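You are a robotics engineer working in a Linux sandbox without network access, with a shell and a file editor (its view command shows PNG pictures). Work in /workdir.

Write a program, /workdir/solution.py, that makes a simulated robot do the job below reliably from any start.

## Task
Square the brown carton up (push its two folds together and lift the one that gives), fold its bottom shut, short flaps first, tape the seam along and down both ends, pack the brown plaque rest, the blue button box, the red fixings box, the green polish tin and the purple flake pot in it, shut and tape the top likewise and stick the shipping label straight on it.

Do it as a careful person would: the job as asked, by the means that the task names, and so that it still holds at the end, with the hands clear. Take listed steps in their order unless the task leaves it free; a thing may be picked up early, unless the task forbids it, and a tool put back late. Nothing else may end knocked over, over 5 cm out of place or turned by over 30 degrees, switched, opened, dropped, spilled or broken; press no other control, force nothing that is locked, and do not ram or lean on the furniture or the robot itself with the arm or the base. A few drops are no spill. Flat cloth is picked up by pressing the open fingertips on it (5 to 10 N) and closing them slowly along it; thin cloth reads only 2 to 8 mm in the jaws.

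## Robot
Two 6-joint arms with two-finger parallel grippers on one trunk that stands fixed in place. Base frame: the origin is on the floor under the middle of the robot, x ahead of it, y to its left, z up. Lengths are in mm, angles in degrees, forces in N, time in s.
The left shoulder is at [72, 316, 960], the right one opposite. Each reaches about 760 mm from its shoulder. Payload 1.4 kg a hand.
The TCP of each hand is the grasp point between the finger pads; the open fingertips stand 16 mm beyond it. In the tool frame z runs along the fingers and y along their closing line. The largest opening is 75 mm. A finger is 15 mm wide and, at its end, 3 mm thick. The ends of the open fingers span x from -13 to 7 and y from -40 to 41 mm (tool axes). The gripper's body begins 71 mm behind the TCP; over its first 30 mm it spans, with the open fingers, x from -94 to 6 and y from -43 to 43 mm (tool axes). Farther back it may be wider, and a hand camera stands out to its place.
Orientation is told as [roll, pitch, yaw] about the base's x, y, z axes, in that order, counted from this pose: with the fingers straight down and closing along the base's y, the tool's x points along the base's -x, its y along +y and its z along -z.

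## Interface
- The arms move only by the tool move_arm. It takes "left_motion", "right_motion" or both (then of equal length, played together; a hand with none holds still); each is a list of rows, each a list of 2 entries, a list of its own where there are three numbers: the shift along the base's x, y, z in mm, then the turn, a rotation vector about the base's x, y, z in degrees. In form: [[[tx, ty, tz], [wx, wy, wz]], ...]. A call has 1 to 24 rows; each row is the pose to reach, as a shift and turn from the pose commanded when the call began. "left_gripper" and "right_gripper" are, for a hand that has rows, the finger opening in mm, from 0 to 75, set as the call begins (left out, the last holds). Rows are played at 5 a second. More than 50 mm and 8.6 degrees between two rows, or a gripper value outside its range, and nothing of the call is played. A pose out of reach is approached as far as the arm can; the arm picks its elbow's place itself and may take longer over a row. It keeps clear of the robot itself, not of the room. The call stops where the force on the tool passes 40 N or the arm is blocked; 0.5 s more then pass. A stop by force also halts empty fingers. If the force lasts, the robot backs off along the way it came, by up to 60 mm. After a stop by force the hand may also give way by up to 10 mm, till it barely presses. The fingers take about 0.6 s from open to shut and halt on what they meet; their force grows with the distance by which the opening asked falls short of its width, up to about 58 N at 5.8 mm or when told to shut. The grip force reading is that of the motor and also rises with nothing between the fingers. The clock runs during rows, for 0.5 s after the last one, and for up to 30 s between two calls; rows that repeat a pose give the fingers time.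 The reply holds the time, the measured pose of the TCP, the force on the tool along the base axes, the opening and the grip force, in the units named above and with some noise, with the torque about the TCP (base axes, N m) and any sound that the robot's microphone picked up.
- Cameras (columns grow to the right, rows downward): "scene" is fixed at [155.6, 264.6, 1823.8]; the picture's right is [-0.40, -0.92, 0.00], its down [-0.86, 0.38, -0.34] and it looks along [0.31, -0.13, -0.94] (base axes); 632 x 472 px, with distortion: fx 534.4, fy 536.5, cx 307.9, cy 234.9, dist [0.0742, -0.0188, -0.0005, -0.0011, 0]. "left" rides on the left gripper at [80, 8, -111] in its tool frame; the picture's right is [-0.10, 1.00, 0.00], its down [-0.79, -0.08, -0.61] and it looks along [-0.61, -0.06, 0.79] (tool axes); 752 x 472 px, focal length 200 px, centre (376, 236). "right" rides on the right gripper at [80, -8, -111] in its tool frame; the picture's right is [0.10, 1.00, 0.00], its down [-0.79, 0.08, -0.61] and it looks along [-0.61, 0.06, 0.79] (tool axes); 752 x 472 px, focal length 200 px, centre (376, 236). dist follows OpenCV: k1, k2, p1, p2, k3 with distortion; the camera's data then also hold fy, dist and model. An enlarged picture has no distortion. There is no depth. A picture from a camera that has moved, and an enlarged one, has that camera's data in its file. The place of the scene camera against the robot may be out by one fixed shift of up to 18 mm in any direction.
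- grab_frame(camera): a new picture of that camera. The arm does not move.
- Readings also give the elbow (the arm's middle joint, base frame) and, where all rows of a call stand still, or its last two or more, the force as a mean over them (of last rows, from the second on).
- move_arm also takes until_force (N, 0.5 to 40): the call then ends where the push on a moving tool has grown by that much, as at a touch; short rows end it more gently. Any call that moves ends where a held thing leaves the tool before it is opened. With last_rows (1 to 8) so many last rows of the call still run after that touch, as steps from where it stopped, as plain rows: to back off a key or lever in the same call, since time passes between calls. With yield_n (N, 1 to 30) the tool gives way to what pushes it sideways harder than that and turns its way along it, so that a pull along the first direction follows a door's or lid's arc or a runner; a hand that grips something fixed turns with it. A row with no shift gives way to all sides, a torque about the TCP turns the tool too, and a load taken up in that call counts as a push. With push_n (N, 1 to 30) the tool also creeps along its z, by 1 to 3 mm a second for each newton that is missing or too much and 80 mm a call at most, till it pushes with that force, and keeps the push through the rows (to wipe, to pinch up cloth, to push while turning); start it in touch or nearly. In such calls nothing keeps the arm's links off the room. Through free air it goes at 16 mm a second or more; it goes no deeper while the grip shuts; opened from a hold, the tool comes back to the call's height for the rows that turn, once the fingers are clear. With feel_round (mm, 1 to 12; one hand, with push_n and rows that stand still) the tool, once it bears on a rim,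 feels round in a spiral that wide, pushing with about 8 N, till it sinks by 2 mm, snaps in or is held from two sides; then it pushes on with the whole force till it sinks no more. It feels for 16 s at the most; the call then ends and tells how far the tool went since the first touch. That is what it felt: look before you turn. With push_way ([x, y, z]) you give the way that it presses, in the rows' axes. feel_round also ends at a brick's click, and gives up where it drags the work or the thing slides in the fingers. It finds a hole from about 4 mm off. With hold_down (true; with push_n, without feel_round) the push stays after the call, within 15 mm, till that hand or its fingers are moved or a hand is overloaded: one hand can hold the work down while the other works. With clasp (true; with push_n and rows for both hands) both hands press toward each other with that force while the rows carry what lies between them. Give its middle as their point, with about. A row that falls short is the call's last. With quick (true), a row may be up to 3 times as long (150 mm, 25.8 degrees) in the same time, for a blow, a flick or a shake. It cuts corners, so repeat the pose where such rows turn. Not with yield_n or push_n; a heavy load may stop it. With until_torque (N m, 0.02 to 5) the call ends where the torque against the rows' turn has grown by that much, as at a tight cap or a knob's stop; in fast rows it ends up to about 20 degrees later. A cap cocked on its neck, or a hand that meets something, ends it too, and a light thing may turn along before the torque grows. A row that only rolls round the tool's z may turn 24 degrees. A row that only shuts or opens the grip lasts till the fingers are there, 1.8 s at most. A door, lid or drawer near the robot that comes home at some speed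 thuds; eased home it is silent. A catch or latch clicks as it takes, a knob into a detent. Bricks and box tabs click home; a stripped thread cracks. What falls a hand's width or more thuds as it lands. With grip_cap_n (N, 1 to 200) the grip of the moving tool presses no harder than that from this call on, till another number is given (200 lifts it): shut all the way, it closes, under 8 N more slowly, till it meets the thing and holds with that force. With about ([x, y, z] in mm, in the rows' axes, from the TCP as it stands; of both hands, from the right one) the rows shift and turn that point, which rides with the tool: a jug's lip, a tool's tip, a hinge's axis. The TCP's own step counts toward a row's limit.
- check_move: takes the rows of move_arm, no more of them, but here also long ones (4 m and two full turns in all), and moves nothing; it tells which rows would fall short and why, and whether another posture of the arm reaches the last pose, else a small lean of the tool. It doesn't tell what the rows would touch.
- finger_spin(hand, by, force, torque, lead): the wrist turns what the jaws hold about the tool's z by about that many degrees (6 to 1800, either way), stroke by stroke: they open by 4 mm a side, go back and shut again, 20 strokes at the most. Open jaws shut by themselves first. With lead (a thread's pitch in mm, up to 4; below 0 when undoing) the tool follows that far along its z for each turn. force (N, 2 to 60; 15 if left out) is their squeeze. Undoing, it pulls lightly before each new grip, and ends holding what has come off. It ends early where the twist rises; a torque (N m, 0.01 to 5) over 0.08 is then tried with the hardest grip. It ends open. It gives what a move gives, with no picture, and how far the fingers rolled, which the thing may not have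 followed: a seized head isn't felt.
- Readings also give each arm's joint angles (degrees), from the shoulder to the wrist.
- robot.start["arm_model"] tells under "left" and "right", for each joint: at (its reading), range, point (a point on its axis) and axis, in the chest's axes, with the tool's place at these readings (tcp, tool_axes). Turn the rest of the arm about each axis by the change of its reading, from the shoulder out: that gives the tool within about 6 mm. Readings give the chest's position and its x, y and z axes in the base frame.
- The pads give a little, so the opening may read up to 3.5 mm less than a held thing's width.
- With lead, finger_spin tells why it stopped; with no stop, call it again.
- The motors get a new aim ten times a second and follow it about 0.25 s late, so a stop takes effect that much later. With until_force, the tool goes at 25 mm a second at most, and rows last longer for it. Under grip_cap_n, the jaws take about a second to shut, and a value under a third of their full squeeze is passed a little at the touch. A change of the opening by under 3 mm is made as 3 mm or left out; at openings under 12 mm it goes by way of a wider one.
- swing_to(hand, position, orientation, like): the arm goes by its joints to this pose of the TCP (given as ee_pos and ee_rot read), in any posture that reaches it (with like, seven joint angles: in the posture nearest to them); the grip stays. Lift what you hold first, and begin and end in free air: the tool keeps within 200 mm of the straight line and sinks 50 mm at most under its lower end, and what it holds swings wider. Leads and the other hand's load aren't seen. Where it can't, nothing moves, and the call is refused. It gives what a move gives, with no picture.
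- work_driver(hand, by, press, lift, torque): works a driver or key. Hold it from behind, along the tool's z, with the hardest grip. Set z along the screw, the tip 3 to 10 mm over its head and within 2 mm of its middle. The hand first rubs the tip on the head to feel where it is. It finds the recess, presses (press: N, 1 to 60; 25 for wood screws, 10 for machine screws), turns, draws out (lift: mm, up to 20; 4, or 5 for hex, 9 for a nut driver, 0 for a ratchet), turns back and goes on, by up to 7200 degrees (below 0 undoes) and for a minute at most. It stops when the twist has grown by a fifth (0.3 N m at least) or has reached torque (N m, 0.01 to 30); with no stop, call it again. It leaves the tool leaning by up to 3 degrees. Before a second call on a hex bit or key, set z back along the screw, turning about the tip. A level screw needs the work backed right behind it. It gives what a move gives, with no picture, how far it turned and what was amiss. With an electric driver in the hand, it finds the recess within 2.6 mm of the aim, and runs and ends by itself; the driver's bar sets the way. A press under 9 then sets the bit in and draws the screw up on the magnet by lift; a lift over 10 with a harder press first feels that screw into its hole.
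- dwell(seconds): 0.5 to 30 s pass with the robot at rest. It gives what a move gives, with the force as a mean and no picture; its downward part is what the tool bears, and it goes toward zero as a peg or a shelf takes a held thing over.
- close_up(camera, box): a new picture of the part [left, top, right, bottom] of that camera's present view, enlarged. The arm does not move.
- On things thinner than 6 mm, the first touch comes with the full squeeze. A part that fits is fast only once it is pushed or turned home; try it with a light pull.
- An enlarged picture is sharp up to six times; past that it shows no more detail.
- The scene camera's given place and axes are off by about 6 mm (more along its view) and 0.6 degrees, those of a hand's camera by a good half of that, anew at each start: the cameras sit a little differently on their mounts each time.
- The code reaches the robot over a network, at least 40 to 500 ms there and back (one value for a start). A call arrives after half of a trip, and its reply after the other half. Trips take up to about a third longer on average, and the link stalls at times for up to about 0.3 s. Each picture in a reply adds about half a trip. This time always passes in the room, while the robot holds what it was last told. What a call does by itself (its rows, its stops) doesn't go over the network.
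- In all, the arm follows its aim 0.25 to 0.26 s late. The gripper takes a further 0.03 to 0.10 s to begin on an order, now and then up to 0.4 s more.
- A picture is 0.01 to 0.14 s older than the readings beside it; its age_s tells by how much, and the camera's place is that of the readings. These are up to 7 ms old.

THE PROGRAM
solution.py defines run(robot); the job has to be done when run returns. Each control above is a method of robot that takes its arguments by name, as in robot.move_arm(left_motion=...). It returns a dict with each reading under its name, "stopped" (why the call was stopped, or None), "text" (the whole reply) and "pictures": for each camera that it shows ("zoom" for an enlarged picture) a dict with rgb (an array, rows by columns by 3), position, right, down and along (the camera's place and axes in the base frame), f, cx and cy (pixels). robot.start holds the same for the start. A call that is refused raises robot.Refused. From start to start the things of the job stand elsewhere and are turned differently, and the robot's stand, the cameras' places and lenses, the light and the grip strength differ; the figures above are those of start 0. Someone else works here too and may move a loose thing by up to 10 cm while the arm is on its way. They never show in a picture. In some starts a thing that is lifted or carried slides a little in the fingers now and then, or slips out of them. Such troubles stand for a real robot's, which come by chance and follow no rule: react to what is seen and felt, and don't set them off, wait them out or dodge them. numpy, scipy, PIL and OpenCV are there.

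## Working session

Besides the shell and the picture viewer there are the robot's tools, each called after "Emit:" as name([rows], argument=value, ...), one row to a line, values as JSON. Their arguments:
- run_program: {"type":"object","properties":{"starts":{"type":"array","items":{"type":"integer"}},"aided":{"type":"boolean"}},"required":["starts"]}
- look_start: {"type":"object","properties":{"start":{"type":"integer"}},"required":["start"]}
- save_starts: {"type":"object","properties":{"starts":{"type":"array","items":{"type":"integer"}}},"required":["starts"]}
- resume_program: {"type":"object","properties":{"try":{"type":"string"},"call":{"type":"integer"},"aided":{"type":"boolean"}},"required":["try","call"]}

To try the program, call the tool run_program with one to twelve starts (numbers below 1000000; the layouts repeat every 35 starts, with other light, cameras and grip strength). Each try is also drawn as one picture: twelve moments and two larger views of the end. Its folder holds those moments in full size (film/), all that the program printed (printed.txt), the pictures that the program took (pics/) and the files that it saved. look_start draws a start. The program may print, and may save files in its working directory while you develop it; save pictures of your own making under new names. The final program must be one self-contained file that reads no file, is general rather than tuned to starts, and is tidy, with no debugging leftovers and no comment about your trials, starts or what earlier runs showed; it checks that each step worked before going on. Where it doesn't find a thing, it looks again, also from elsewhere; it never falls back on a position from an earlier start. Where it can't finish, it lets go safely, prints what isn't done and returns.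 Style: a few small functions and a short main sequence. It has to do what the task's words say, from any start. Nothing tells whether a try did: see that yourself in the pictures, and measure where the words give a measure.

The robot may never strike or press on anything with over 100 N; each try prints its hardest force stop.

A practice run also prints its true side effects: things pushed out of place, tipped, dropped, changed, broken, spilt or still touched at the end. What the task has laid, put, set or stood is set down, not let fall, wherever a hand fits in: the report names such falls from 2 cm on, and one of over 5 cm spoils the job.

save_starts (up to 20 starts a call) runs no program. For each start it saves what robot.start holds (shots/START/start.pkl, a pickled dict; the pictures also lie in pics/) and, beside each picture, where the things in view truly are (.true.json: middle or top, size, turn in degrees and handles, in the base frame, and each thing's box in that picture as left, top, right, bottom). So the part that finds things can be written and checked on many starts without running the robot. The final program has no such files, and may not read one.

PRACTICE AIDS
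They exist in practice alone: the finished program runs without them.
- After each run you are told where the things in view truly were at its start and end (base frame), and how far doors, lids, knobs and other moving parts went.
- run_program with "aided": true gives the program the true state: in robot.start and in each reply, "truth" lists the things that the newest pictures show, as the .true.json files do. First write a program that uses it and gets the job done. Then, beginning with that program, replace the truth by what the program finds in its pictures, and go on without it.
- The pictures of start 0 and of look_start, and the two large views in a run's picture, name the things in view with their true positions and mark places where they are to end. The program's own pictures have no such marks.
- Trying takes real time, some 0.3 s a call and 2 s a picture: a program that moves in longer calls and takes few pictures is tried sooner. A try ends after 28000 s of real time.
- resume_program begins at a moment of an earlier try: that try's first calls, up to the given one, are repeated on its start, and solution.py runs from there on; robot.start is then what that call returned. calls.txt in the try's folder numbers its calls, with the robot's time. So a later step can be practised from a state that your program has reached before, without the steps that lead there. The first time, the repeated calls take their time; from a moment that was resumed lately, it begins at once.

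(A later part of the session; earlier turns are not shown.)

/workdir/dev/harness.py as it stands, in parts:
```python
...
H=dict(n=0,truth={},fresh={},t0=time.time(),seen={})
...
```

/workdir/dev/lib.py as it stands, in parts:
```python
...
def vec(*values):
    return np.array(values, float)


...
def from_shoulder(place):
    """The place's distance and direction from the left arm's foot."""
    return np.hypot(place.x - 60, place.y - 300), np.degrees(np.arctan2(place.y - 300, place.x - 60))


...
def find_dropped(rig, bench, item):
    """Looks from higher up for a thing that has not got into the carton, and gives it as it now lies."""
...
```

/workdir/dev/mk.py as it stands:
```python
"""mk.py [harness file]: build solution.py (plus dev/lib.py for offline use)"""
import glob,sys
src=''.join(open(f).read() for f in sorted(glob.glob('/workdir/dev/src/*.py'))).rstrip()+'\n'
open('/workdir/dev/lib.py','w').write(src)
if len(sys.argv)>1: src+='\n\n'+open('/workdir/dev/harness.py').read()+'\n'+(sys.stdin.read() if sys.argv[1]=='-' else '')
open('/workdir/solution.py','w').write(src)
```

```bash
cd /workdir; sed -n '110,305p;378,460p' dev/src/4_steps.py
```

```text
    for stages, least_span in ((touch, 393), (squeeze, 380)):
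        rig.both(at_fold, stages, step=12)
        if rig.span() < least_span:
            raise Stopped("a finger has missed its fold")
    rig.both(at_fold, [(12, 22), (20, 14), (30, 9), (45, 6), (60, 5), (75, 4)], step=20)
    rig.both(at_fold, [(60,), (45,), (30,), (20,), (15, 0, 15, 10), (15, 0, 15, 110)])


def overbend(rig, base, shear, goal, seconds):
    """Takes the raised fold between the fingers and bends the walls past square, so that they spring back to it."""
    def top_fold(place, angle, push=0, press=0, away=0):
        y = np.interp(angle, (60, 90, 110), (42, 31, 24)) - LENGTH / 2 - WIDTH * cos(angle)
        axes = finger("right", np.interp(angle, (110, 150), (30, 0)))
        return place.aim((0, y - away, WIDTH * sin(angle) + 7 + away), axes, push * Y - press * Z, TIP + 20 * Y)

    stop, start = left_fold(base, shear), top_fold(base, shear)
    rig.grip("right", 40)
    rig.move([stop.shifted(vec(0, y, z)) for y, z in ((40, 150), (12, 10), (0, 0))],
             [start.shifted(vec(0, -y, z)) for y, z in ((70, 70), (22, 25), (18, 0), (0, 0))])
    stages = [(base, angle) for angle in (45, 60, 75) if angle > shear] + [(goal, angle) for angle in (90, 100, 110)]
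    rig.move([left_fold(place, angle, 3) for place, angle in stages],
             [top_fold(place, angle, 3, np.interp(angle, (90, 110), (3, 10))) for place, angle in stages], step=25)
    rig.move(rig.shifted("left", vec(0, 40, 20), vec(0, 90, 60), vec(0, 170, 130)), [top_fold(goal, 115, 0, 8)])
    rig.move(right=[top_fold(goal, 125, 0, 4), top_fold(goal, 135, 0, 4)], step=8)
    rig.wait(seconds)
    release = (120, 0), (110, 0), (100, 0), (90, 8), (80, 15), (75, 50)
    rig.move(right=[top_fold(goal, angle, away=away) for angle, away in release], step=20)


SHEARS = {shear: lying(standing(FLAP, shear=shear), FLAP + DEPTH / 2, shear) for shear in range(10, 110, 8)}
SHEARS[2] = [(corners - WIDTH / 2 * Y, None) for corners, _ in FLAT_CARTON]


def square_up(rig, bench):
    """Drags, prises or overbends the carton, as its looks call for, till it stands square."""
    guess, most = bench.carton.moved(y=WIDTH / 2), 2
    for attempt in range(10):
        shear = see_carton(rig, bench, {shear: faces for shear, faces in SHEARS.items() if shear <= most}, guess)
        guess, flat = bench.carton, bench.carton.moved(y=-WIDTH / 2)
        if shear > 80:
            return
        with rig.backing_off():
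            if shear > 10:
                guess, most = bench.spot._replace(x=np.clip(bench.spot.x, flat.x - 40, flat.x + 40)), 110
                overbend(rig, bench.carton, shear, guess, 5 if shear < 50 else 12)
            elif bench.ease_of_opening(flat) > bench.ease_of_opening(bench.flat) - 3 - 3 * attempt:
                most = 42
                prise(rig, bench.carton)
            else:
                guess = bench.flat.moved(y=WIDTH / 2)
                drag_flat(rig, flat, bench.flat)
    raise Failed("the carton does not stay square")


# ---------------------------------------------------------------- moving the carton

BOTTOM_UP, UPRIGHT = FLAP, 2


def tip_forward(rig, start, hold, goal, set_down):
    """Clasps the short walls at `hold` (x, z), gives the carton a quarter turn and stands it on the goal."""
    def clasp(hand, place, point, pitch, force=8, away=0, spread=60):
        s = SIDE[hand]
        return place.aim((point[0], s * (LENGTH / 2 + CARD + away), point[1]), pointing(90 * s, -spread, s * pitch),
                         -s * force * Y, TIP_EDGE)

    # A low hold leaves the last degrees to the table, so that the hands stay above what lies beside the carton.
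    short = np.interp(set_down[1], (100, 130), (18, 0))
    touch = set_down + (hold[1] * (cos(short) - 1) - set_down[1] * sin(short), hold[1] * sin(short))
    last, spread = 22 - short, 60 - short / 2
    rig.grip("left", 52)
    rig.grip("right", 0)
    rig.both(clasp, [(start, (hold[0], 205), -50, 0, 60, 40), (start, hold + (0, 8), -68, 0, 20, 40)])
    rig.both(clasp, [(start, hold, -68, 0), (start, hold, -68)], step=15, rest=2)
    rig.both(clasp, [(start, hold + (0, 40), -68), (goal, (0, 205), -53), (goal, (touch[0], 205), -23),
                     (goal, touch + (0, 30), last)], step=25)
    rig.both(clasp, [(goal, touch, last), (goal, set_down, last, 5, 0, spread)], step=10, rest=2)
    rig.both(clasp, [(goal, set_down, last, 0, 0, spread), (goal, set_down + (0, 10), last, 0, 10, 35)], step=15)
    rig.both(clasp, [(goal, set_down + (0, 80), 10, 0, 55, 45)])


def slide(rig, floor, half, way):
    """Pinches two opposite walls, `half` from the middle, and leads the carton along the way."""
    def pinch(hand, place, force=0, away=0, up=0):
        s = SIDE[hand]
        aim = place.aim((0, s * (half + CARD + away), max(92, floor + 35) + up), DOWN, -s * force * Y)
        return aim._replace(axes=finger(hand, 55 - up / 4, .8 * place.yaw + 10 * s))

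    rig.both(pinch, [(way[0], 0, 50, 60), (way[0], 0, 20)], grip=0)
    rig.both(pinch, [(way[0],)] + [(place, 5) for place in way] + [(way[-1],)], step=18)
    rig.both(pinch, [(way[-1], 0, 20), (way[-1], 0, 50, 60)])


def bring(rig, bench, floor, faces, goal):
    """Slides and turns the standing carton to the goal, an eighth of a turn at a time, allowing for its lag."""
    for attempt in range(9):
        start = bench.carton
        if start.near(goal, 12 + attempt, 3.5 + attempt / 2):
            return
        sense = np.sign(goal.yaw - start.yaw)
        error = goal.yaw - start.yaw + 1.5 * sense
        first = wrap(start.yaw + 14 * sense, 90) - 14 * sense
        last = np.clip(first + error, -45, 45)
        pivot = bench.packing if abs(error) > 12 else start
        end = goal if last == first + error else pivot
        way = [Place(*p) for p in np.linspace((start.x, pivot.y, first), (*pivot[:2], last), 5)]
        breadth = LENGTH if abs(wrap(start.yaw - first, 180)) < 45 else WIDTH
        with rig.backing_off():
            slide(rig, floor, breadth / 2, [start._replace(yaw=first), *way, end._replace(yaw=last)])
        see_carton(rig, bench, {0: faces}, end._replace(yaw=start.yaw + last - first))
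    raise Failed("the carton cannot be slid into place")


def turn_over(rig, bench, before, after, hold, set_down):
    for _ in range(3):
        with rig.backing_off():
            tip_forward(rig, bench.carton, vec(*hold), bench.turning, vec(*set_down))
        if see_carton(rig, bench, {False: before, True: after}, bench.turning):
            return
    raise Failed("the carton cannot be turned over")


def stand_bottom_up(rig, bench):
    turn_over(rig, bench, SHEARS[90], standing(BOTTOM_UP), (0, 138), (50, 136))


def stand_upright(rig, bench):
    on_its_side = lying(standing(UPRIGHT), UPRIGHT + DEPTH / 2)
    bring(rig, bench, BOTTOM_UP, taped(BOTTOM_UP), bench.turning)
    turn_over(rig, bench, taped(BOTTOM_UP), on_its_side, (-15, 143), (8, 103))
    turn_over(rig, bench, on_its_side, standing(UPRIGHT), (-40, 138), (50, 95))


# ---------------------------------------------------------------- flaps and tape

def at_flap(hand, place, hinge, axes, angle, force, away, radius=57):
    """On the outside of the hand's own flap, folded by this angle; `hinge` is the crease's half span and height."""
    inward = -SIDE[hand] * Y
    along, out = inward * sin(angle) + Z * cos(angle), Z * sin(angle) - inward * cos(angle)
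    point = hinge[1] * Z - hinge[0] * inward + radius * along + (CARD + away) * out
    return place._replace(yaw=wrap(place.yaw, 90)).aim(point, axes, -force * out, TIP_EDGE)


def fold_short_flaps(rig, bench, floor):
    """Bends both short flaps far in, so that they spring back to about level."""
    def flap(hand, angle, force=0, away=0):
        axes = pointing(-90 * SIDE[hand], np.interp(angle, (0, 90, 135, 160), (60, 45, 30, 10)))
        return at_flap(hand, bench.carton, (LENGTH / 2, floor + DEPTH), axes, angle, force, away)

    for _ in range(3):
        with rig.backing_off():
            rig.both(flap, [(-20, 0, 50), (-20, 0, 10)], grip=0)
            rig.both(flap, [(0,), (22, 2), (45, 3), (68, 3), (90, 3), (110, 3), (130, 3), (150, 3)], step=20)
            rig.wait(22)
            rig.both(flap, [(110,), (85,), (70, 0, 30), (30, 0, 70)])
        if see_carton(rig, bench, {angle: standing(floor, (angle, 0)) for angle in (0, 50, 72, 79, 82, 85, 88)}) > 75:
            return
    raise Failed("the short flaps do not stay folded")


def holding(seam, top, y=-8, up=0, force=11, against=0):
    """The left finger, laid across the shut flaps."""
    return seam.aim((-10, y, top + 2 + up), finger("left", 58, 5), vec(against, 0, -force))


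def fold_long_flaps(rig, bench, floor):
    """Shuts both long flaps and leaves the left finger on the seam."""
    def flap(hand, angle, force=0, away=0):
        axes = finger(hand, 58, 12 * SIDE[hand])
        return at_flap(hand, bench.carton, (WIDTH / 2, floor + DEPTH + 2), axes, angle, force, away)

    seam, top = bench.carton.moved(yaw=90), floor + DEPTH + 4
    rig.both(flap, [(0, 0, 60), (0, 0, 15)], grip=0)
    rig.both(flap, [(0,), (22, 3)], step=20)
    for force in range(9, 26, 4):
        rig.both(flap, [(28, force)], rest=6)
        if rig.span() < 113:
            break
    else:
        raise Stopped("the long flaps jam on the short ones")
    rig.both(flap, [(50, 4), (68, 3), (90, 6)], step=20)
    rig.wait(8)
    rig.move([holding(seam, top, 25, 8, 0), holding(seam, top, -8, 8, 0), holding(seam, top)], step=12)
    rig.move(right=rig.shifted("right", vec(0, -15, 30), vec(0, -80, 70)) + [watching("right", seam.y)], rest=1)


GUN_GRIP, GUN_HAND = vec(-55, -18, 0), pointing(0, 14)
GUN_MIDDLE, ROLLER = (vec((35, -5, 0), (142, -47, 0)) - GUN_GRIP) @ GUN_HAND


def gun_level(bench, place):
    return 0 if bench.board.covers(place.moved(*ROLL), 340, 280) else -BOARD


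def at_gun(bench, place, up=0):
    return place.aim(GUN_GRIP + (gun_level(bench, place) + GUN_HEIGHT + up) * Z, GUN_HAND, at=ZERO)
def run_tape(rig, seam, top):
    """Rolls a strip up the far wall, along the seam and down the near wall. Tells whether it sounded whole."""
    def roller(x, z, *more):
        droop = np.interp(x, (-140, 100), (top / 22, 0))
        return at_roller(seam.moved(y=-droop), x, top + z, *more)

    def roll(held_at, stages, step):
        rig.move([holding(seam, top, held_at, against=-stage[3][0] if stage[3:] else 0) for stage in stages],
                 [roller(*stage) for stage in stages], step=step)
        if np.linalg.norm(rig.lag("right")) > 35:
            raise Stopped("the tape gun has caught on the carton")

    wall, edge = LENGTH / 2 + 15, LENGTH / 2 - 8
    rig.move(right=[roller(wall + 20, 40, 60)])
    roll(-8, [(wall + 17, -58, 82)], 15)
    rig.listen()
    roll(-8, [(wall, -58, 82, -7 * X)] * 3 + [(wall, 0, 77, -7 * X)], 5)
    began = rig.listen().endswith("rip")
    roll(-8, [(wall + 3, 0, 75), (wall + 3, 24, 62), (102, 24, 55), (96, 12, 55, -7 * Z), (50, 12, 52, -8 * Z)], 9)
    rig.move([holding(seam, top, y, 25, 0) for y in (-3, 50)] + [holding(seam, top, 50)], step=15)
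    hop = (-edge, 18, 45), (-wall - 5, 18, 40), (-wall - 5, -14, 36)
    roll(50, [(40, 12, 52, -9 * Z), (-edge, 12, 45, -9 * Z), *hop], 10)
    roll(50, [(-wall, -14, 36, 9 * X), (-wall, -30, 36, 9 * X)], 5)
    whole = began and "snap" not in rig.listen()
    roll(50, [(-wall, -60, 35, 9 * X), (-wall, -60, 49, 8 * X), (-wall, -60, 60, 8 * X)], 5)
    roll(50, [(-wall - 22, -60, 60), (-wall - 22, 30, 55)], 15)
    rig.move(right=[roller(-80, 45, 50), beside(seam, top)])
    rig.move(rig.shifted("left", vec(0, 10, 40), vec(0, 100, 80)))
    return whole


def is_taped(rig, seam, top):
    """Whether tape, warmer in colour than the card, lies on both sides of the whole seam and down the near wall."""
    def least_contrast(misfit):
        rgb = sample(view.rgb, view.pixels(points + misfit * seam.axes[:, 1])) + 1.0
        warmth = np.log(rgb[..., 0] / rgb[..., 2]).reshape(len(points), 4, -1).mean(2)
        return (warmth[:, :2].min(1) - warmth[:, 2:].mean(1)).min()

    middles = [seam.at(x, 0, top) for x in range(-110, 111, 10)]
    middles += [seam.at(-LENGTH / 2 - CARD, 0, top - z) for z in (14, 24, 34)]
    points = np.array(middles)[:, None] + np.r_[-12:-3, 4:13, -60:-51, 52:61][:, None] * seam.axes[:, 1]
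    view = rig.look("right", points.reshape(-1, 3))
    return max(map(least_contrast, (-8, 0, 8))) > .06


def shut_and_tape(rig, bench, floor):
    """Shuts the upper end, short flaps first, and tapes it till a whole strip is heard and seen."""
    fold_short_flaps(rig, bench, floor)
    held = {angle: standing(floor, (90 if angle else 86, angle)) for angle in (0, 50, 90)}
    free = {**held, 78: standing(floor, (90, 78)), 90: taped(floor)}
    fold, top = 0, floor + DEPTH + 4
    for _ in range(6):
        bring(rig, bench, floor, free[fold], bench.taping)
        whole = False
        with rig.backing_off():
            fold_long_flaps(rig, bench, floor)
            shapes = held if fold < 78 else {90: free[90]}
            fold, bench.carton = locate(rig, "carton", shapes, bench.carton, ["scene", "right"])
            if fold != 90:
                raise Stopped("a long flap has sprung up")
            seam = bench.carton.moved(yaw=90)
            take_gun(rig, bench, beside(seam, top))
            whole = run_tape(rig, seam, top)
        lay_gun_down(rig, bench)
        fold = see_carton(rig, bench, {90: free[90]} if whole else free)
        if whole and is_taped(rig, bench.carton.moved(yaw=90), top):
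            return
    raise Failed("no whole strip of tape stays on the seam")


def shut_bottom(rig, bench):
    # With all its flaps open the carton shears easily, so it is slid only if it has to be.
    if not bench.carton.near(bench.turning, 40, 10):
        bring(rig, bench, BOTTOM_UP, standing(BOTTOM_UP), bench.turning)
    shut_and_tape(rig, bench, BOTTOM_UP)


def shut_top(rig, bench):
    bring(rig, bench, UPRIGHT, SPREAD[-40], bench.packing)
    shut_and_tape(rig, bench, UPRIGHT)
```

```bash
cd /workdir/dev; cp -r src src_bak_098; python mk.py - <<'E'
_pi=pack_item
def pack_item(rig,bench,item):
    old=bench.items[item]
    new=find_dropped(rig,bench,item); print('  HIGH',H['n'],item.name,new==item,vec(*bench.items[new])-old,'dist %.0f'%from_shoulder(old)[0])
    _pi(rig,bench,new)
E
```

```text
(no output)
```

Emit:
run_program(starts=[158,159,160,161,162,163,164,165,166,167,168,169])

```text
start 158: the program ran to its end; ended at 849 s after 398 calls; force stops 0; side effects: none; picture: runs/099_start158/film.png
truly, at the start (base frame, mm): brown plaque rest middle [525.0, 314.0, 767.0], turned -174.0 degrees; brown carton inside top [398.0, 134.0, 828.0], turned -103.0 degrees; blue button box middle [544.0, 557.0, 769.0], turned -174.0 degrees; red fixings box middle [468.0, 463.0, 770.0], turned -174.0 degrees; green polish tin middle [557.0, 393.0, 766.0], turned -174.0 degrees; purple flake pot middle [573.0, 472.0, 774.0], turned -174.0 degrees; shipping label middle [402.0, -403.0, 830.0], turned -93.0 degrees; label feeder middle [428.0, -405.0, 792.0], turned -93.0 degrees; packing board middle [450.0, -334.0, 747.0], turned -93.0 degrees; red tape gun middle [453.0, -248.0, 784.0], turned -3.0 degrees; brown carton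 right wall middle [396.0, -76.0, 745.0], turned to 2.0 degrees (shut 90.0, open 0.0); brown carton right bottom flap middle [308.0, -56.0, 745.0], turned to -0.0 degrees (shut 90.0, open 0.0); brown carton back wall middle [404.0, -42.0, 752.0], turned to 178.0 degrees (shut 90.0, open 0.0); brown carton back bottom flap middle [312.0, -21.0, 752.0], turned to 0.0 degrees (shut 90.0, open 0.0); brown carton back top flap middle [495.0, -63.0, 752.0], turned to 0.0 degrees (shut 90.0, open 0.0); order board middle [521.0, 444.0, 747.0], turned -174.0 degrees
truly, at the end (base frame, mm): brown carton middle [476.0, -129.0, 792.0], turned -168.0 degrees; brown plaque rest middle [494.0, -75.0, 759.0], turned 11.0 degrees; brown carton inside top [458.0, -44.0, 748.0], turned -168.0 degrees; shipping label middle [462.0, -84.0, 845.0], turned -78.0 degrees; brown carton right top flap middle [381.0, -60.0, 839.0], turned to 90.0 degrees (shut 90.0, open 0.0); brown carton front top flap middle [467.0, -86.0, 843.0], turned to 90.2 degrees (shut 90.0, open 0.0); red tape gun middle [451.0, -252.0, 784.0], turned -5.0 degrees; brown carton right wall middle [338.0, -68.0, 792.0], turned to 89.8 degrees (shut 90.0, open 0.0); label feeder middle [428.0, -405.0, 792.0], turned -93.0 degrees; brown carton back top flap middle [448.0, -1.0, 843.0], turned to 90.2 degrees (shut 90.0, open 0.0); packing board middle [450.0, -334.0, 747.0], turned -93.0 degrees; brown carton left top flap middle [535.0, -27.0, 839.0], turned to 90.0 degrees (shut 90.0, open 0.0); brown carton front bottom flap middle [467.0, -86.0, 742.0], turned to 90.0 degrees (shut 90.0, open 0.0); brown carton back wall middle [440.0, 41.0, 792.0], turned to 90.2 degrees (shut 90.0, open 0.0); order board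 middle [521.0, 446.0, 747.0], turned -174.0 degrees
truly, parts that move: brown carton right wall turns from 90 (shut) to 0 (open) degrees: 2 at the start, 2 to 135 on the way, 89.8 at the end; brown carton right bottom flap turns from 90 (shut) to 0 (open) degrees: -0 at the start, -0 to 143.3 on the way, 89.7 at the end; brown carton back wall turns from 90 (shut) to 0 (open) degrees: 178 at the start, 45 to 178 on the way, 90.2 at the end; brown carton back bottom flap turns from 90 (shut) to 0 (open) degrees: 0 at the start, 0 to 90.3 on the way, 90 at the end; brown carton back top flap turns from 90 (shut) to 0 (open) degrees: 0 at the start, -0.7 to 90.3 on the way, 90.2 at the end; brown carton left wall turns from 90 (shut) to 0 (open) degrees: 2 at the start, 2 to 135 on the way, 89.8 at the end; brown carton left bottom flap turns from 90 (shut) to 0 (open) degrees: 0 at the start, 0 to 145.4 on the way, 89.7 at the end; brown carton left top flap turns from 90 (shut) to 0 (open) degrees: 0 at the start, -77.7 to 137.2 on the way, 90 at the end

start 159: the program ran to its end; ended at 557 s after 262 calls; force stops 0; side effects: none; picture: runs/099_start159/film.png
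truly, at the start (base frame, mm): brown carton middle [344.0, 11.0, 742.0], turned -81.0 degrees; brown plaque rest middle [364.0, 461.0, 767.0], turned 33.0 degrees; brown carton inside top [300.0, 4.0, 828.0], turned -81.0 degrees; blue button box middle [458.0, 236.0, 769.0], turned 33.0 degrees; red fixings box middle [483.0, 353.0, 770.0], turned 33.0 degrees; green polish tin middle [372.0, 377.0, 766.0], turned 33.0 degrees; purple flake pot middle [393.0, 298.0, 774.0], turned 33.0 degrees; shipping label middle [355.0, -525.0, 830.0], turned -88.0 degrees; brown carton front bottom flap middle [252.0, -3.0, 742.0], turned to 0.0 degrees (shut 90.0, open 0.0); brown carton back bottom flap middle [277.0, -171.0, 752.0], turned to 0.0 degrees (shut 90.0, open 0.0); brown carton left bottom flap middle [250.0, 32.0, 749.0], turned to 0.0 degrees (shut 90.0, open 0.0); brown carton back wall middle [370.0, -157.0, 752.0], turned to 178.0 degrees (shut 90.0, open 0.0); brown carton left wall middle [339.0, 46.0, 749.0], turned to 2.0 degrees (shut 90.0, open 0.0); brown carton front top flap middle [437.0, 25.0, 742.0], turned to 0.0 degrees (shut 90.0, open 0.0); brown carton left top flap middle [428.0, 59.0, 749.0], turned to 0.0 degrees (shut 90.0, open 0.0); brown carton back top flap middle [463.0, -143.0, 752.0], turned to 0.0 degrees (shut 90.0, open 0.0)
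truly, at the end (base frame, mm): brown carton middle [515.0, -47.0, 792.0], turned -84.0 degrees; brown plaque rest middle [364.0, 461.0, 767.0], turned 33.0 degrees; brown carton inside top [429.0, -55.0, 748.0], turned -84.0 degrees; blue button box middle [458.0, 236.0, 769.0], turned 33.0 degrees; red fixings box middle [483.0, 353.0, 770.0], turned 33.0 degrees; green polish tin middle [410.0, -136.0, 758.0], turned -64.0 degrees; purple flake pot middle [405.0, -74.0, 762.0], turned -51.0 degrees; shipping label middle [355.0, -525.0, 830.0], turned -88.0 degrees; brown carton right top flap middle [445.0, -205.0, 873.0], turned to -37.7 degrees (shut 90.0, open 0.0); brown carton back top flap middle [343.0, -68.0, 886.0], turned to 0.5 degrees (shut 90.0, open 0.0); brown carton left top flap middle [413.0, 91.0, 873.0], turned to -38.8 degrees (shut 90.0, open 0.0); brown carton right wall middle [441.0, -178.0, 792.0], turned to 88.7 degrees (shut 90.0, open 0.0); red tape gun middle [393.0, -371.0, 784.0], turned 0.0 degrees; brown carton front top flap middle [514.0, -47.0, 886.0], turned to 1.3 degrees (shut 90.0, open 0.0); brown carton back wall middle [343.0, -68.0, 792.0], turned to 91.3 degrees (shut 90.0, open 0.0); order board middle [427.0, 347.0, 747.0], turned 33.0 degrees
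truly, parts that move: brown carton front bottom flap turns from 90 (shut) to 0 (open) degrees: 0 at the start, 0 to 90.3 on the way, 90.2 at the end; brown carton back bottom flap turns from 90 (shut) to 0 (open) degrees: 0 at the start, 0 to 90.3 on the way, 90 at the end; brown carton left bottom flap turns from 90 (shut) to 0 (open) degrees: 0 at the start, 0 to 143.4 on the way, 89.9 at the end; brown carton back wall turns from 90 (shut) to 0 (open) degrees: 178 at the start, 45 to 178 on the way, 91.3 at the end; brown carton left wall turns from 90 (shut) to 0 (open) degrees: 2 at the start, 2 to 117 on the way, 88.7 at the end; brown carton front top flap turns from 90 (shut) to 0 (open) degrees: 0 at the start, -5 to 1.6 on the way, 1.3 at the end; brown carton left top flap turns from 90 (shut) to 0 (open) degrees: 0 at the start, -74.3 to 0.6 on the way, -38.8 at the end; brown carton back top flap turns from 90 (shut) to 0 (open) degrees: 0 at the start, 0 to 2.5 on the way, 0.5 at the end

start 160: the program ran to its end; ended at 907 s after 406 calls; force stops 0; side effects: none; picture: runs/099_start160/film.png
truly, at the start (base frame, mm): brown carton middle [439.0, 52.0, 742.0], turned -110.0 degrees; brown plaque rest middle [615.0, 378.0, 767.0], turned -75.0 degrees; brown carton inside top [397.0, 67.0, 828.0], turned -110.0 degrees; blue button box middle [371.0, 358.0, 769.0], turned -75.0 degrees; red fixings box middle [476.0, 299.0, 770.0], turned -75.0 degrees; green polish tin middle [532.0, 397.0, 766.0], turned -75.0 degrees; purple flake pot middle [451.0, 401.0, 774.0], turned -75.0 degrees; shipping label middle [405.0, -478.0, 830.0], turned -94.0 degrees; label feeder middle [431.0, -480.0, 792.0], turned -94.0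 degrees; packing board middle [455.0, -409.0, 747.0], turned -94.0 degrees; red tape gun middle [459.0, -324.0, 784.0], turned -4.0 degrees; brown carton right wall middle [369.0, -141.0, 745.0], turned to 2.0 degrees (shut 90.0, open 0.0); brown carton right top flap middle [453.0, -172.0, 745.0], turned to -0.0 degrees (shut 90.0, open 0.0); brown carton right bottom flap middle [284.0, -110.0, 745.0], turned to -0.0 degrees (shut 90.0, open 0.0); brown carton back wall middle [381.0, -108.0, 752.0], turned to 178.0 degrees (shut 90.0, open 0.0); brown carton back top flap middle [469.0, -140.0, 752.0], turned to 0.0 degrees (shut 90.0, open 0.0)
truly, at the end (base frame, mm): brown carton middle [465.0, -133.0, 792.0], turned -169.0 degrees; brown plaque rest middle [491.0, -79.0, 759.0], turned -170.0 degrees; brown carton inside top [449.0, -48.0, 748.0], turned -169.0 degrees; shipping label middle [453.0, -84.0, 845.0], turned -78.0 degrees; brown carton right top flap middle [371.0, -62.0, 839.0], turned to 90.0 degrees (shut 90.0, open 0.0); brown carton front top flap middle [457.0, -91.0, 843.0], turned to 90.2 degrees (shut 90.0, open 0.0); red tape gun middle [457.0, -325.0, 784.0], turned -5.0 degrees; brown carton right wall middle [329.0, -70.0, 792.0], turned to 89.8 degrees (shut 90.0, open 0.0); label feeder middle [431.0, -480.0, 792.0], turned -94.0 degrees; brown carton back top flap middle [440.0, -5.0, 843.0], turned to 90.2 degrees (shut 90.0, open 0.0); packing board middle [455.0, -409.0, 747.0], turned -94.0 degrees; order board middle [487.0, 353.0, 747.0], turned -75.0 degrees; brown carton back wall middle [432.0, 38.0, 792.0], turned to 90.2 degrees (shut 90.0, open 0.0); brown carton left top flap middle [526.0, -33.0, 839.0], turned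 to 90.0 degrees (shut 90.0, open 0.0); brown carton front bottom flap middle [457.0, -91.0, 742.0], turned to 90.0 degrees (shut 90.0, open 0.0)
truly, parts that move: brown carton right wall turns from 90 (shut) to 0 (open) degrees: 2 at the start, 2 to 135 on the way, 89.8 at the end; brown carton right top flap turns from 90 (shut) to 0 (open) degrees: -0 at the start, -76 to 135.2 on the way, 90 at the end; brown carton right bottom flap turns from 90 (shut) to 0 (open) degrees: -0 at the start, -0 to 144.2 on the way, 89.7 at the end; brown carton back wall turns from 90 (shut) to 0 (open) degrees: 178 at the start, 45 to 178 on the way, 90.2 at the end; brown carton back top flap turns from 90 (shut) to 0 (open) degrees: 0 at the start, -0.5 to 90.3 on the way, 90.2 at the end; brown carton left bottom flap turns from 90 (shut) to 0 (open) degrees: 0 at the start, 0 to 143.6 on the way, 89.7 at the end; brown carton left wall turns from 90 (shut) to 0 (open) degrees: 2 at the start, 2 to 120.4 on the way, 89.8 at the end; brown carton front bottom flap turns from 90 (shut) to 0 (open) degrees: 0 at the start, 0 to 90.3 on the way, 90 at the end

start 161: the program ran to its end; ended at 914 s after 411 calls; force stops 0; side effects: none; picture: runs/099_start161/film.png
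truly, at the start (base frame, mm): brown carton middle [406.0, 117.0, 742.0], turned -80.0 degrees; brown plaque rest middle [446.0, 360.0, 767.0], turned 128.0 degrees; brown carton inside top [362.0, 109.0, 828.0], turned -80.0 degrees; blue button box middle [663.0, 472.0, 769.0], turned 128.0 degrees; red fixings box middle [544.0, 487.0, 770.0], turned 128.0 degrees; green polish tin middle [530.0, 374.0, 766.0], turned 128.0 degrees; purple flake pot middle [606.0, 402.0, 774.0], turned 128.0 degrees; shipping label middle [395.0, -423.0, 830.0], turned -94.0 degrees; brown carton back bottom flap middle [345.0, -67.0, 752.0], turned to 0.0 degrees (shut 90.0, open 0.0); brown carton front bottom flap middle [314.0, 100.0, 742.0], turned to 0.0 degrees (shut 90.0, open 0.0); brown carton left bottom flap middle [311.0, 135.0, 749.0], turned to 0.0 degrees (shut 90.0, open 0.0); brown carton back wall middle [437.0, -50.0, 752.0], turned to 178.0 degrees (shut 90.0, open 0.0); brown carton left wall middle [400.0, 152.0, 749.0], turned to 2.0 degrees (shut 90.0, open 0.0); brown carton back top flap middle [529.0, -33.0, 752.0], turned to 0.0 degrees (shut 90.0, open 0.0); brown carton left top flap middle [488.0, 168.0, 749.0], turned to 0.0 degrees (shut 90.0, open 0.0); brown carton front top flap middle [498.0, 134.0, 742.0], turned to 0.0 degrees (shut 90.0, open 0.0)
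truly, at the end (base frame, mm): brown carton middle [485.0, -111.0, 792.0], turned -165.0 degrees; brown carton inside top [462.0, -27.0, 748.0], turned -165.0 degrees; shipping label middle [469.0, -65.0, 845.0], turned -74.0 degrees; brown carton right top flap middle [386.0, -48.0, 839.0], turned to 90.0 degrees (shut 90.0, open 0.0); red tape gun middle [445.0, -273.0, 784.0], turned -5.0 degrees; brown carton front top flap middle [474.0, -69.0, 843.0], turned to 90.2 degrees (shut 90.0, open 0.0); label feeder middle [421.0, -425.0, 792.0], turned -94.0 degrees; brown carton right wall middle [345.0, -59.0, 792.0], turned to 89.7 degrees (shut 90.0, open 0.0); packing board middle [445.0, -354.0, 747.0], turned -94.0 degrees; brown carton back top flap middle [450.0, 15.0, 843.0], turned to 90.2 degrees (shut 90.0, open 0.0); brown carton back wall middle [439.0, 57.0, 792.0], turned to 90.3 degrees (shut 90.0, open 0.0); brown carton left top flap middle [538.0, -6.0, 839.0], turned to 90.0 degrees (shut 90.0, open 0.0); brown carton front bottom flap middle [474.0, -69.0, 742.0], turned to 90.0 degrees (shut 90.0, open 0.0)
truly, parts that move: brown carton back bottom flap turns from 90 (shut) to 0 (open) degrees: 0 at the start, -1.4 to 90.3 on the way, 90 at the end; brown carton front bottom flap turns from 90 (shut) to 0 (open) degrees: 0 at the start, -0.8 to 90.3 on the way, 90 at the end; brown carton left bottom flap turns from 90 (shut) to 0 (open) degrees: 0 at the start, 0 to 144.1 on the way, 89.7 at the end; brown carton back wall turns from 90 (shut) to 0 (open) degrees: 178 at the start, 45 to 178 on the way, 90.3 at the end; brown carton left wall turns from 90 (shut) to 0 (open) degrees: 2 at the start, 2 to 116.3 on the way, 89.7 at the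 end; brown carton back top flap turns from 90 (shut) to 0 (open) degrees: 0 at the start, -0.4 to 90.3 on the way, 90.2 at the end; brown carton left top flap turns from 90 (shut) to 0 (open) degrees: 0 at the start, -71.9 to 137.2 on the way, 90 at the end; brown carton front top flap turns from 90 (shut) to 0 (open) degrees: 0 at the start, -1.7 to 90.3 on the way, 90.2 at the end

start 162: the program ran to its end; ended at 1057 s after 492 calls; force stops 0; side effects: none; picture: runs/099_start162/film.png
truly, at the start (base frame, mm): brown plaque rest middle [563.0, 353.0, 767.0], turned -121.0 degrees; brown carton inside top [435.0, 100.0, 828.0], turned -84.0 degrees; blue button box middle [380.0, 514.0, 769.0], turned -121.0 degrees; red fixings box middle [409.0, 398.0, 770.0], turned -121.0 degrees; green polish tin middle [519.0, 425.0, 766.0], turned -121.0 degrees; purple flake pot middle [465.0, 486.0, 774.0], turned -121.0 degrees; shipping label middle [396.0, -412.0, 830.0], turned -93.0 degrees; label feeder middle [422.0, -413.0, 792.0], turned -93.0 degrees; packing board middle [445.0, -342.0, 747.0], turned -93.0 degrees; red tape gun middle [449.0, -257.0, 784.0], turned -3.0 degrees; brown carton right bottom flap middle [411.0, -109.0, 745.0], turned to -0.0 degrees (shut 90.0, open 0.0); brown carton back bottom flap middle [403.0, -74.0, 752.0], turned to 0.0 degrees (shut 90.0, open 0.0); order board middle [456.0, 428.0, 747.0], turned -121.0 degrees; brown carton back wall middle [497.0, -65.0, 752.0], turned to 178.0 degrees (shut 90.0, open 0.0)
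truly, at the end (base frame, mm): brown carton middle [478.0, -135.0, 792.0], turned -169.0 degrees; brown plaque rest middle [499.0, -80.0, 759.0], turned 10.0 degrees; brown carton inside top [461.0, -49.0, 748.0], turned -169.0 degrees; shipping label middle [466.0, -86.0, 845.0], turned -79.0 degrees; brown carton right top flap middle [384.0, -64.0, 839.0], turned to 90.0 degrees (shut 90.0, open 0.0); brown carton front top flap middle [470.0, -92.0, 843.0], turned to 90.3 degrees (shut 90.0, open 0.0); red tape gun middle [442.0, -257.0, 784.0], turned -3.0 degrees; brown carton right wall middle [341.0, -72.0, 792.0], turned to 89.8 degrees (shut 90.0, open 0.0); label feeder middle [422.0, -413.0, 792.0], turned -93.0 degrees; brown carton back top flap middle [453.0, -6.0, 843.0], turned to 90.2 degrees (shut 90.0, open 0.0); packing board middle [445.0, -342.0, 747.0], turned -93.0 degrees; brown carton left top flap middle [538.0, -35.0, 839.0], turned to 90.0 degrees (shut 90.0, open 0.0); order board middle [456.0, 428.0, 747.0], turned -121.0 degrees; brown carton front bottom flap middle [470.0, -92.0, 742.0], turned to 90.0 degrees (shut 90.0, open 0.0); brown carton back wall middle [445.0, 36.0, 792.0], turned to 90.2 degrees (shut 90.0, open 0.0)
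truly, parts that move: brown carton right bottom flap turns from 90 (shut) to 0 (open) degrees: -0 at the start, -0 to 146.7 on the way, 89.7 at the end; brown carton back bottom flap turns from 90 (shut) to 0 (open) degrees: 0 at the start, 0 to 90.3 on the way, 90 at the end; brown carton back wall turns from 90 (shut) to 0 (open) degrees: 178 at the start, 45 to 178 on the way, 90.2 at the end; brown carton left wall turns from 90 (shut) to 0 (open) degrees: 2 at the start, 2 to 119.3 on the way, 89.8 at the end; brown carton left top flap turns from 90 (shut) to 0 (open) degrees: 0 at the start, -76.7 to 137.3 on the way, 90 at the end; brown carton left bottom flap turns from 90 (shut) to 0 (open) degrees: 0 at the start, 0 to 145.1 on the way, 89.7 at the end; brown carton front top flap turns from 90 (shut) to 0 (open) degrees: 0 at the start, -5.9 to 90.3 on the way, 90.3 at the end; brown carton front bottom flap turns from 90 (shut) to 0 (open) degrees: 0 at the start, 0 to 90.3 on the way, 90 at the end

start 163: the program ran to its end; ended at 991 s after 451 calls; force stops 0; side effects: none; picture: runs/099_start163/film.png
truly, at the start (base frame, mm): brown carton middle [477.0, 75.0, 742.0], turned -90.0 degrees; brown plaque rest middle [495.0, 509.0, 767.0], turned 38.0 degrees; brown carton inside top [432.0, 75.0, 828.0], turned -90.0 degrees; blue button box middle [607.0, 292.0, 769.0], turned 38.0 degrees; red fixings box middle [621.0, 411.0, 770.0], turned 38.0 degrees; green polish tin middle [509.0, 425.0, 766.0], turned 38.0 degrees; purple flake pot middle [537.0, 349.0, 774.0], turned 38.0 degrees; shipping label middle [446.0, -436.0, 830.0], turned -91.0 degrees; label feeder middle [472.0, -436.0, 792.0], turned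 -91.0 degrees; packing board middle [492.0, -364.0, 747.0], turned -91.0 degrees; red tape gun middle [491.0, -279.0, 784.0], turned -1.0 degrees; brown carton right bottom flap middle [387.0, -130.0, 745.0], turned to -0.0 degrees (shut 90.0, open 0.0); brown carton back bottom flap middle [383.0, -95.0, 752.0], turned to 0.0 degrees (shut 90.0, open 0.0); brown carton back wall middle [477.0, -95.0, 752.0], turned to 178.0 degrees (shut 90.0, open 0.0)
truly, at the end (base frame, mm): brown carton middle [460.0, -138.0, 792.0], turned -169.0 degrees; brown carton inside top [442.0, -53.0, 748.0], turned -169.0 degrees; blue button box middle [497.0, -17.0, 761.0], turned -166.0 degrees; shipping label middle [449.0, -89.0, 845.0], turned -78.0 degrees; brown carton right top flap middle [365.0, -68.0, 839.0], turned to 90.0 degrees (shut 90.0, open 0.0); brown carton front top flap middle [451.0, -96.0, 843.0], turned to 90.2 degrees (shut 90.0, open 0.0); brown carton right wall middle [323.0, -77.0, 792.0], turned to 90.0 degrees (shut 90.0, open 0.0); red tape gun middle [497.0, -279.0, 784.0], turned -3.0 degrees; brown carton back top flap middle [434.0, -10.0, 843.0], turned to 90.2 degrees (shut 90.0, open 0.0); label feeder middle [472.0, -436.0, 792.0], turned -91.0 degrees; brown carton left top flap middle [519.0, -37.0, 839.0], turned to 90.0 degrees (shut 90.0, open 0.0); packing board middle [492.0, -364.0, 747.0], turned -91.0 degrees; brown carton back wall middle [425.0, 32.0, 792.0], turned to 90.0 degrees (shut 90.0, open 0.0); brown carton front bottom flap middle [451.0, -96.0, 742.0], turned to 90.0 degrees (shut 90.0, open 0.0)
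truly, parts that move: brown carton right bottom flap turns from 90 (shut) to 0 (open) degrees: -0 at the start, -0 to 145.4 on the way, 89.7 at the end; brown carton back bottom flap turns from 90 (shut) to 0 (open) degrees: 0 at the start, 0 to 90.3 on the way, 90 at the end; brown carton back wall turns from 90 (shut) to 0 (open) degrees: 178 at the start, 45 to 178 on the way, 90 at the end; brown carton left wall turns from 90 (shut) to 0 (open) degrees: 2 at the start, 2 to 117.6 on the way, 90 at the end; brown carton left top flap turns from 90 (shut) to 0 (open) degrees: 0 at the start, -75.7 to 137.3 on the way, 90 at the end; brown carton left bottom flap turns from 90 (shut) to 0 (open) degrees: 0 at the start, 0 to 145.2 on the way, 89.7 at the end; brown carton right wall turns from 90 (shut) to 0 (open) degrees: 2 at the start, 2 to 135 on the way, 90 at the end; brown carton front bottom flap turns from 90 (shut) to 0 (open) degrees: 0 at the start, 0 to 90.3 on the way, 90 at the end

start 164: the program ran to its end; ended at 953 s after 414 calls; force stops 0; side effects: none; picture: runs/099_start164/film.png
truly, at the start (base frame, mm): brown carton middle [425.0, 124.0, 742.0], turned -65.0 degrees; brown plaque rest middle [649.0, 192.0, 767.0], turned 177.0 degrees; brown carton inside top [384.0, 105.0, 828.0], turned -65.0 degrees; blue button box middle [706.0, 429.0, 769.0], turned 177.0 degrees; red fixings box middle [617.0, 349.0, 770.0], turned 177.0 degrees; green polish tin middle [693.0, 265.0, 766.0], turned 177.0 degrees; purple flake pot middle [721.0, 341.0, 774.0], turned 177.0 degrees; shipping label middle [467.0, -518.0, 830.0], turned -89.0 degrees; brown carton front bottom flap middle [339.0, 85.0, 742.0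], turned to 0.0 degrees (shut 90.0, open 0.0); brown carton left bottom flap middle [328.0, 118.0, 749.0], turned to 0.0 degrees (shut 90.0, open 0.0); brown carton back bottom flap middle [411.0, -69.0, 752.0], turned to 0.0 degrees (shut 90.0, open 0.0); brown carton right bottom flap middle [429.0, -100.0, 745.0], turned to -0.0 degrees (shut 90.0, open 0.0); brown carton left wall middle [410.0, 156.0, 749.0], turned to 2.0 degrees (shut 90.0, open 0.0); brown carton back wall middle [496.0, -30.0, 752.0], turned to 178.0 degrees (shut 90.0, open 0.0); brown carton right wall middle [511.0, -62.0, 745.0], turned to 2.0 degrees (shut 90.0, open 0.0); brown carton left top flap middle [491.0, 194.0, 749.0], turned to 0.0 degrees (shut 90.0, open 0.0)
truly, at the end (base frame, mm): brown carton middle [464.0, -137.0, 792.0], turned -173.0 degrees; brown plaque rest middle [489.0, -88.0, 759.0], turned 8.0 degrees; brown carton inside top [453.0, -51.0, 748.0], turned -173.0 degrees; blue button box middle [513.0, -18.0, 761.0], turned 6.0 degrees; red fixings box middle [380.0, -98.0, 762.0], turned 6.0 degrees; green polish tin middle [369.0, -39.0, 758.0], turned 6.0 degrees; purple flake pot middle [438.0, -27.0, 762.0], turned 6.0 degrees; shipping label middle [455.0, -90.0, 845.0], turned -82.0 degrees; brown carton back top flap middle [447.0, -8.0, 843.0], turned to 90.2 degrees (shut 90.0, open 0.0); brown carton back wall middle [441.0, 35.0, 792.0], turned to 90.2 degrees (shut 90.0, open 0.0); brown carton right top flap middle [374.0, -61.0, 839.0], turned to 90.0 degrees (shut 90.0, open 0.0); red tape gun middle [502.0, -363.0, 784.0], turned -1.0 degrees; brown carton front top flap middle [458.0, -94.0, 843.0], turned to 90.2 degrees (shut 90.0, open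 0.0); label feeder middle [493.0, -518.0, 792.0], turned -89.0 degrees; brown carton right wall middle [332.0, -66.0, 792.0], turned to 89.8 degrees (shut 90.0, open 0.0); brown carton left top flap middle [531.0, -41.0, 839.0], turned to 90.0 degrees (shut 90.0, open 0.0)
truly, parts that move: brown carton front bottom flap turns from 90 (shut) to 0 (open) degrees: 0 at the start, 0 to 90.3 on the way, 90 at the end; brown carton left bottom flap turns from 90 (shut) to 0 (open) degrees: 0 at the start, 0 to 146.5 on the way, 89.7 at the end; brown carton back bottom flap turns from 90 (shut) to 0 (open) degrees: 0 at the start, 0 to 90.3 on the way, 90 at the end; brown carton right bottom flap turns from 90 (shut) to 0 (open) degrees: -0 at the start, -0 to 144 on the way, 89.7 at the end; brown carton left wall turns from 90 (shut) to 0 (open) degrees: 2 at the start, 2 to 135 on the way, 89.8 at the end; brown carton back wall turns from 90 (shut) to 0 (open) degrees: 178 at the start, 45 to 178 on the way, 90.2 at the end; brown carton right wall turns from 90 (shut) to 0 (open) degrees: 2 at the start, 2 to 135 on the way, 89.8 at the end; brown carton left top flap turns from 90 (shut) to 0 (open) degrees: 0 at the start, -76.4 to 137.2 on the way, 90 at the end

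start 165: the program ran to its end; ended at 906 s after 421 calls; force stops 0; side effects: none; picture: runs/099_start165/film.png
truly, at the start (base frame, mm): brown carton middle [377.0, 125.0, 742.0], turned -90.0 degrees; brown plaque rest middle [419.0, 534.0, 767.0], turned 61.0 degrees; brown carton inside top [332.0, 125.0, 828.0], turned -90.0 degrees; blue button box middle [606.0, 378.0, 769.0], turned 61.0 degrees; red fixings box middle [573.0, 493.0, 770.0], turned 61.0 degrees; green polish tin middle [464.0, 463.0, 766.0], turned 61.0 degrees; purple flake pot middle [519.0, 403.0, 774.0], turned 61.0 degrees; shipping label middle [357.0, -417.0, 830.0], turned -90.0 degrees; brown carton back bottom flap middle [283.0, -45.0, 752.0], turned to 0.0 degrees (shut 90.0, open 0.0); brown carton back wall middle [377.0, -45.0, 752.0], turned to 178.0 degrees (shut 90.0, open 0.0); brown carton front bottom flap middle [283.0, 125.0, 742.0], turned to 0.0 degrees (shut 90.0, open 0.0); brown carton left bottom flap middle [287.0, 160.0, 749.0], turned to 0.0 degrees (shut 90.0, open 0.0); brown carton left wall middle [377.0, 160.0, 749.0], turned to 2.0 degrees (shut 90.0, open 0.0); brown carton back top flap middle [471.0, -45.0, 752.0], turned to 0.0 degrees (shut 90.0, open 0.0); brown carton front top flap middle [471.0, 125.0, 742.0], turned to 0.0 degrees (shut 90.0, open 0.0); brown carton left top flap middle [467.0, 160.0, 749.0], turned to 0.0 degrees (shut 90.0, open 0.0)
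truly, at the end (base frame, mm): brown carton middle [457.0, -136.0, 792.0], turned -168.0 degrees; brown carton inside top [440.0, -51.0, 748.0], turned -168.0 degrees; blue button box middle [488.0, -14.0, 761.0], turned -169.0 degrees; shipping label middle [445.0, -88.0, 845.0], turned -77.0 degrees; brown carton right top flap middle [362.0, -67.0, 839.0], turned to 90.0 degrees (shut 90.0, open 0.0); brown carton front top flap middle [448.0, -94.0, 843.0], turned to 90.2 degrees (shut 90.0, open 0.0); red tape gun middle [414.0, -261.0, 784.0], turned -1.0 degrees; label feeder middle [383.0, -417.0, 792.0], turned -90.0 degrees; brown carton right wall middle [320.0, -76.0, 792.0], turned to 89.8 degrees (shut 90.0, open 0.0); brown carton back top flap middle [430.0, -8.0, 843.0], turned to 90.2 degrees (shut 90.0, open 0.0); packing board middle [402.0, -345.0, 747.0], turned -90.0 degrees; brown carton left top flap middle [516.0, -35.0, 839.0], turned to 90.0 degrees (shut 90.0, open 0.0); brown carton front bottom flap middle [448.0, -94.0, 742.0], turned to 90.0 degrees (shut 90.0, open 0.0); brown carton back wall middle [421.0, 34.0, 792.0], turned to 90.2 degrees (shut 90.0, open 0.0); order board middle [527.0, 462.0, 747.0], turned 61.0 degrees
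truly, parts that move: brown carton back bottom flap turns from 90 (shut) to 0 (open) degrees: 0 at the start, 0 to 90.3 on the way, 90 at the end; brown carton back wall turns from 90 (shut) to 0 (open) degrees: 178 at the start, 45 to 178 on the way, 90.2 at the end; brown carton front bottom flap turns from 90 (shut) to 0 (open) degrees: 0 at the start, 0 to 90.3 on the way, 90 at the end; brown carton left bottom flap turns from 90 (shut) to 0 (open) degrees: 0 at the start, 0 to 144 on the way, 89.7 at the end; brown carton left wall turns from 90 (shut) to 0 (open) degrees: 2 at the start, 2 to 135 on the way, 89.8 at the end; brown carton back top flap turns from 90 (shut) to 0 (open) degrees: 0 at the start, -0.7 to 90.3 on the way, 90.2 at the end; brown carton front top flap turns from 90 (shut) to 0 (open) degrees: 0 at the start, -3.8 to 90.3 on the way, 90.2 at the end; brown carton left top flap turns from 90 (shut) to 0 (open) degrees: 0 at the start, -75.9 to 137.2 on the way, 90 at the end

start 166: the program ran to its end; ended at 949 s after 418 calls; force stops 0; side effects: none; picture: runs/099_start166/film.png
truly, at the start (base frame, mm): brown carton middle [436.0, 129.0, 742.0], turned -90.0 degrees; brown plaque rest middle [452.0, 500.0, 767.0], turned 64.0 degrees; brown carton inside top [392.0, 128.0, 828.0], turned -90.0 degrees; blue button box middle [649.0, 356.0, 769.0], turned 64.0 degrees; red fixings box middle [609.0, 469.0, 770.0], turned 64.0 degrees; green polish tin middle [502.0, 432.0, 766.0], turned 64.0 degrees; purple flake pot middle [561.0, 376.0, 774.0], turned 64.0 degrees; shipping label middle [463.0, -402.0, 830.0], turned -89.0 degrees; brown carton back bottom flap middle [343.0, -42.0, 752.0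], turned to 0.0 degrees (shut 90.0, open 0.0); brown carton front bottom flap middle [342.0, 128.0, 742.0], turned to 0.0 degrees (shut 90.0, open 0.0); brown carton back wall middle [437.0, -41.0, 752.0], turned to 178.0 degrees (shut 90.0, open 0.0); brown carton left bottom flap middle [346.0, 164.0, 749.0], turned to 0.0 degrees (shut 90.0, open 0.0); brown carton left wall middle [436.0, 164.0, 749.0], turned to 2.0 degrees (shut 90.0, open 0.0); brown carton back top flap middle [530.0, -41.0, 752.0], turned to 0.0 degrees (shut 90.0, open 0.0); brown carton front top flap middle [530.0, 129.0, 742.0], turned to 0.0 degrees (shut 90.0, open 0.0); brown carton left top flap middle [526.0, 164.0, 749.0], turned to 0.0 degrees (shut 90.0, open 0.0)
truly, at the end (base frame, mm): brown carton middle [463.0, -125.0, 792.0], turned -169.0 degrees; brown carton inside top [446.0, -40.0, 748.0], turned -169.0 degrees; blue button box middle [498.0, -2.0, 761.0], turned -169.0 degrees; shipping label middle [452.0, -77.0, 845.0], turned -79.0 degrees; brown carton right top flap middle [369.0, -56.0, 839.0], turned to 90.0 degrees (shut 90.0, open 0.0); brown carton front top flap middle [454.0, -83.0, 843.0], turned to 90.3 degrees (shut 90.0, open 0.0); brown carton right wall middle [326.0, -64.0, 792.0], turned to 89.9 degrees (shut 90.0, open 0.0); brown carton back top flap middle [437.0, 3.0, 843.0], turned to 90.2 degrees (shut 90.0, open 0.0); red tape gun middle [505.0, -247.0, 784.0], turned -3.0 degrees; label feeder middle [489.0, -401.0, 792.0], turned -89.0 degrees; brown carton left top flap middle [523.0, -24.0, 839.0], turned to 90.0 degrees (shut 90.0, open 0.0); packing board middle [507.0, -329.0, 747.0], turned -89.0 degrees; brown carton front bottom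 flap middle [454.0, -83.0, 742.0], turned to 90.0 degrees (shut 90.0, open 0.0); brown carton back wall middle [428.0, 45.0, 792.0], turned to 90.1 degrees (shut 90.0, open 0.0)
truly, parts that move: brown carton back bottom flap turns from 90 (shut) to 0 (open) degrees: 0 at the start, 0 to 90.3 on the way, 90 at the end; brown carton front bottom flap turns from 90 (shut) to 0 (open) degrees: 0 at the start, 0 to 90.3 on the way, 90 at the end; brown carton back wall turns from 90 (shut) to 0 (open) degrees: 178 at the start, 45 to 178 on the way, 90.1 at the end; brown carton left bottom flap turns from 90 (shut) to 0 (open) degrees: 0 at the start, 0 to 143 on the way, 89.7 at the end; brown carton left wall turns from 90 (shut) to 0 (open) degrees: 2 at the start, 2 to 120.3 on the way, 89.9 at the end; brown carton back top flap turns from 90 (shut) to 0 (open) degrees: 0 at the start, -0.2 to 90.3 on the way, 90.2 at the end; brown carton front top flap turns from 90 (shut) to 0 (open) degrees: 0 at the start, -6.2 to 90.3 on the way, 90.3 at the end; brown carton left top flap turns from 90 (shut) to 0 (open) degrees: 0 at the start, -76.4 to 137.2 on the way, 90 at the end

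start 167: the program ran to its end; ended at 942 s after 440 calls; force stops 0; side effects: none; picture: runs/099_start167/film.png
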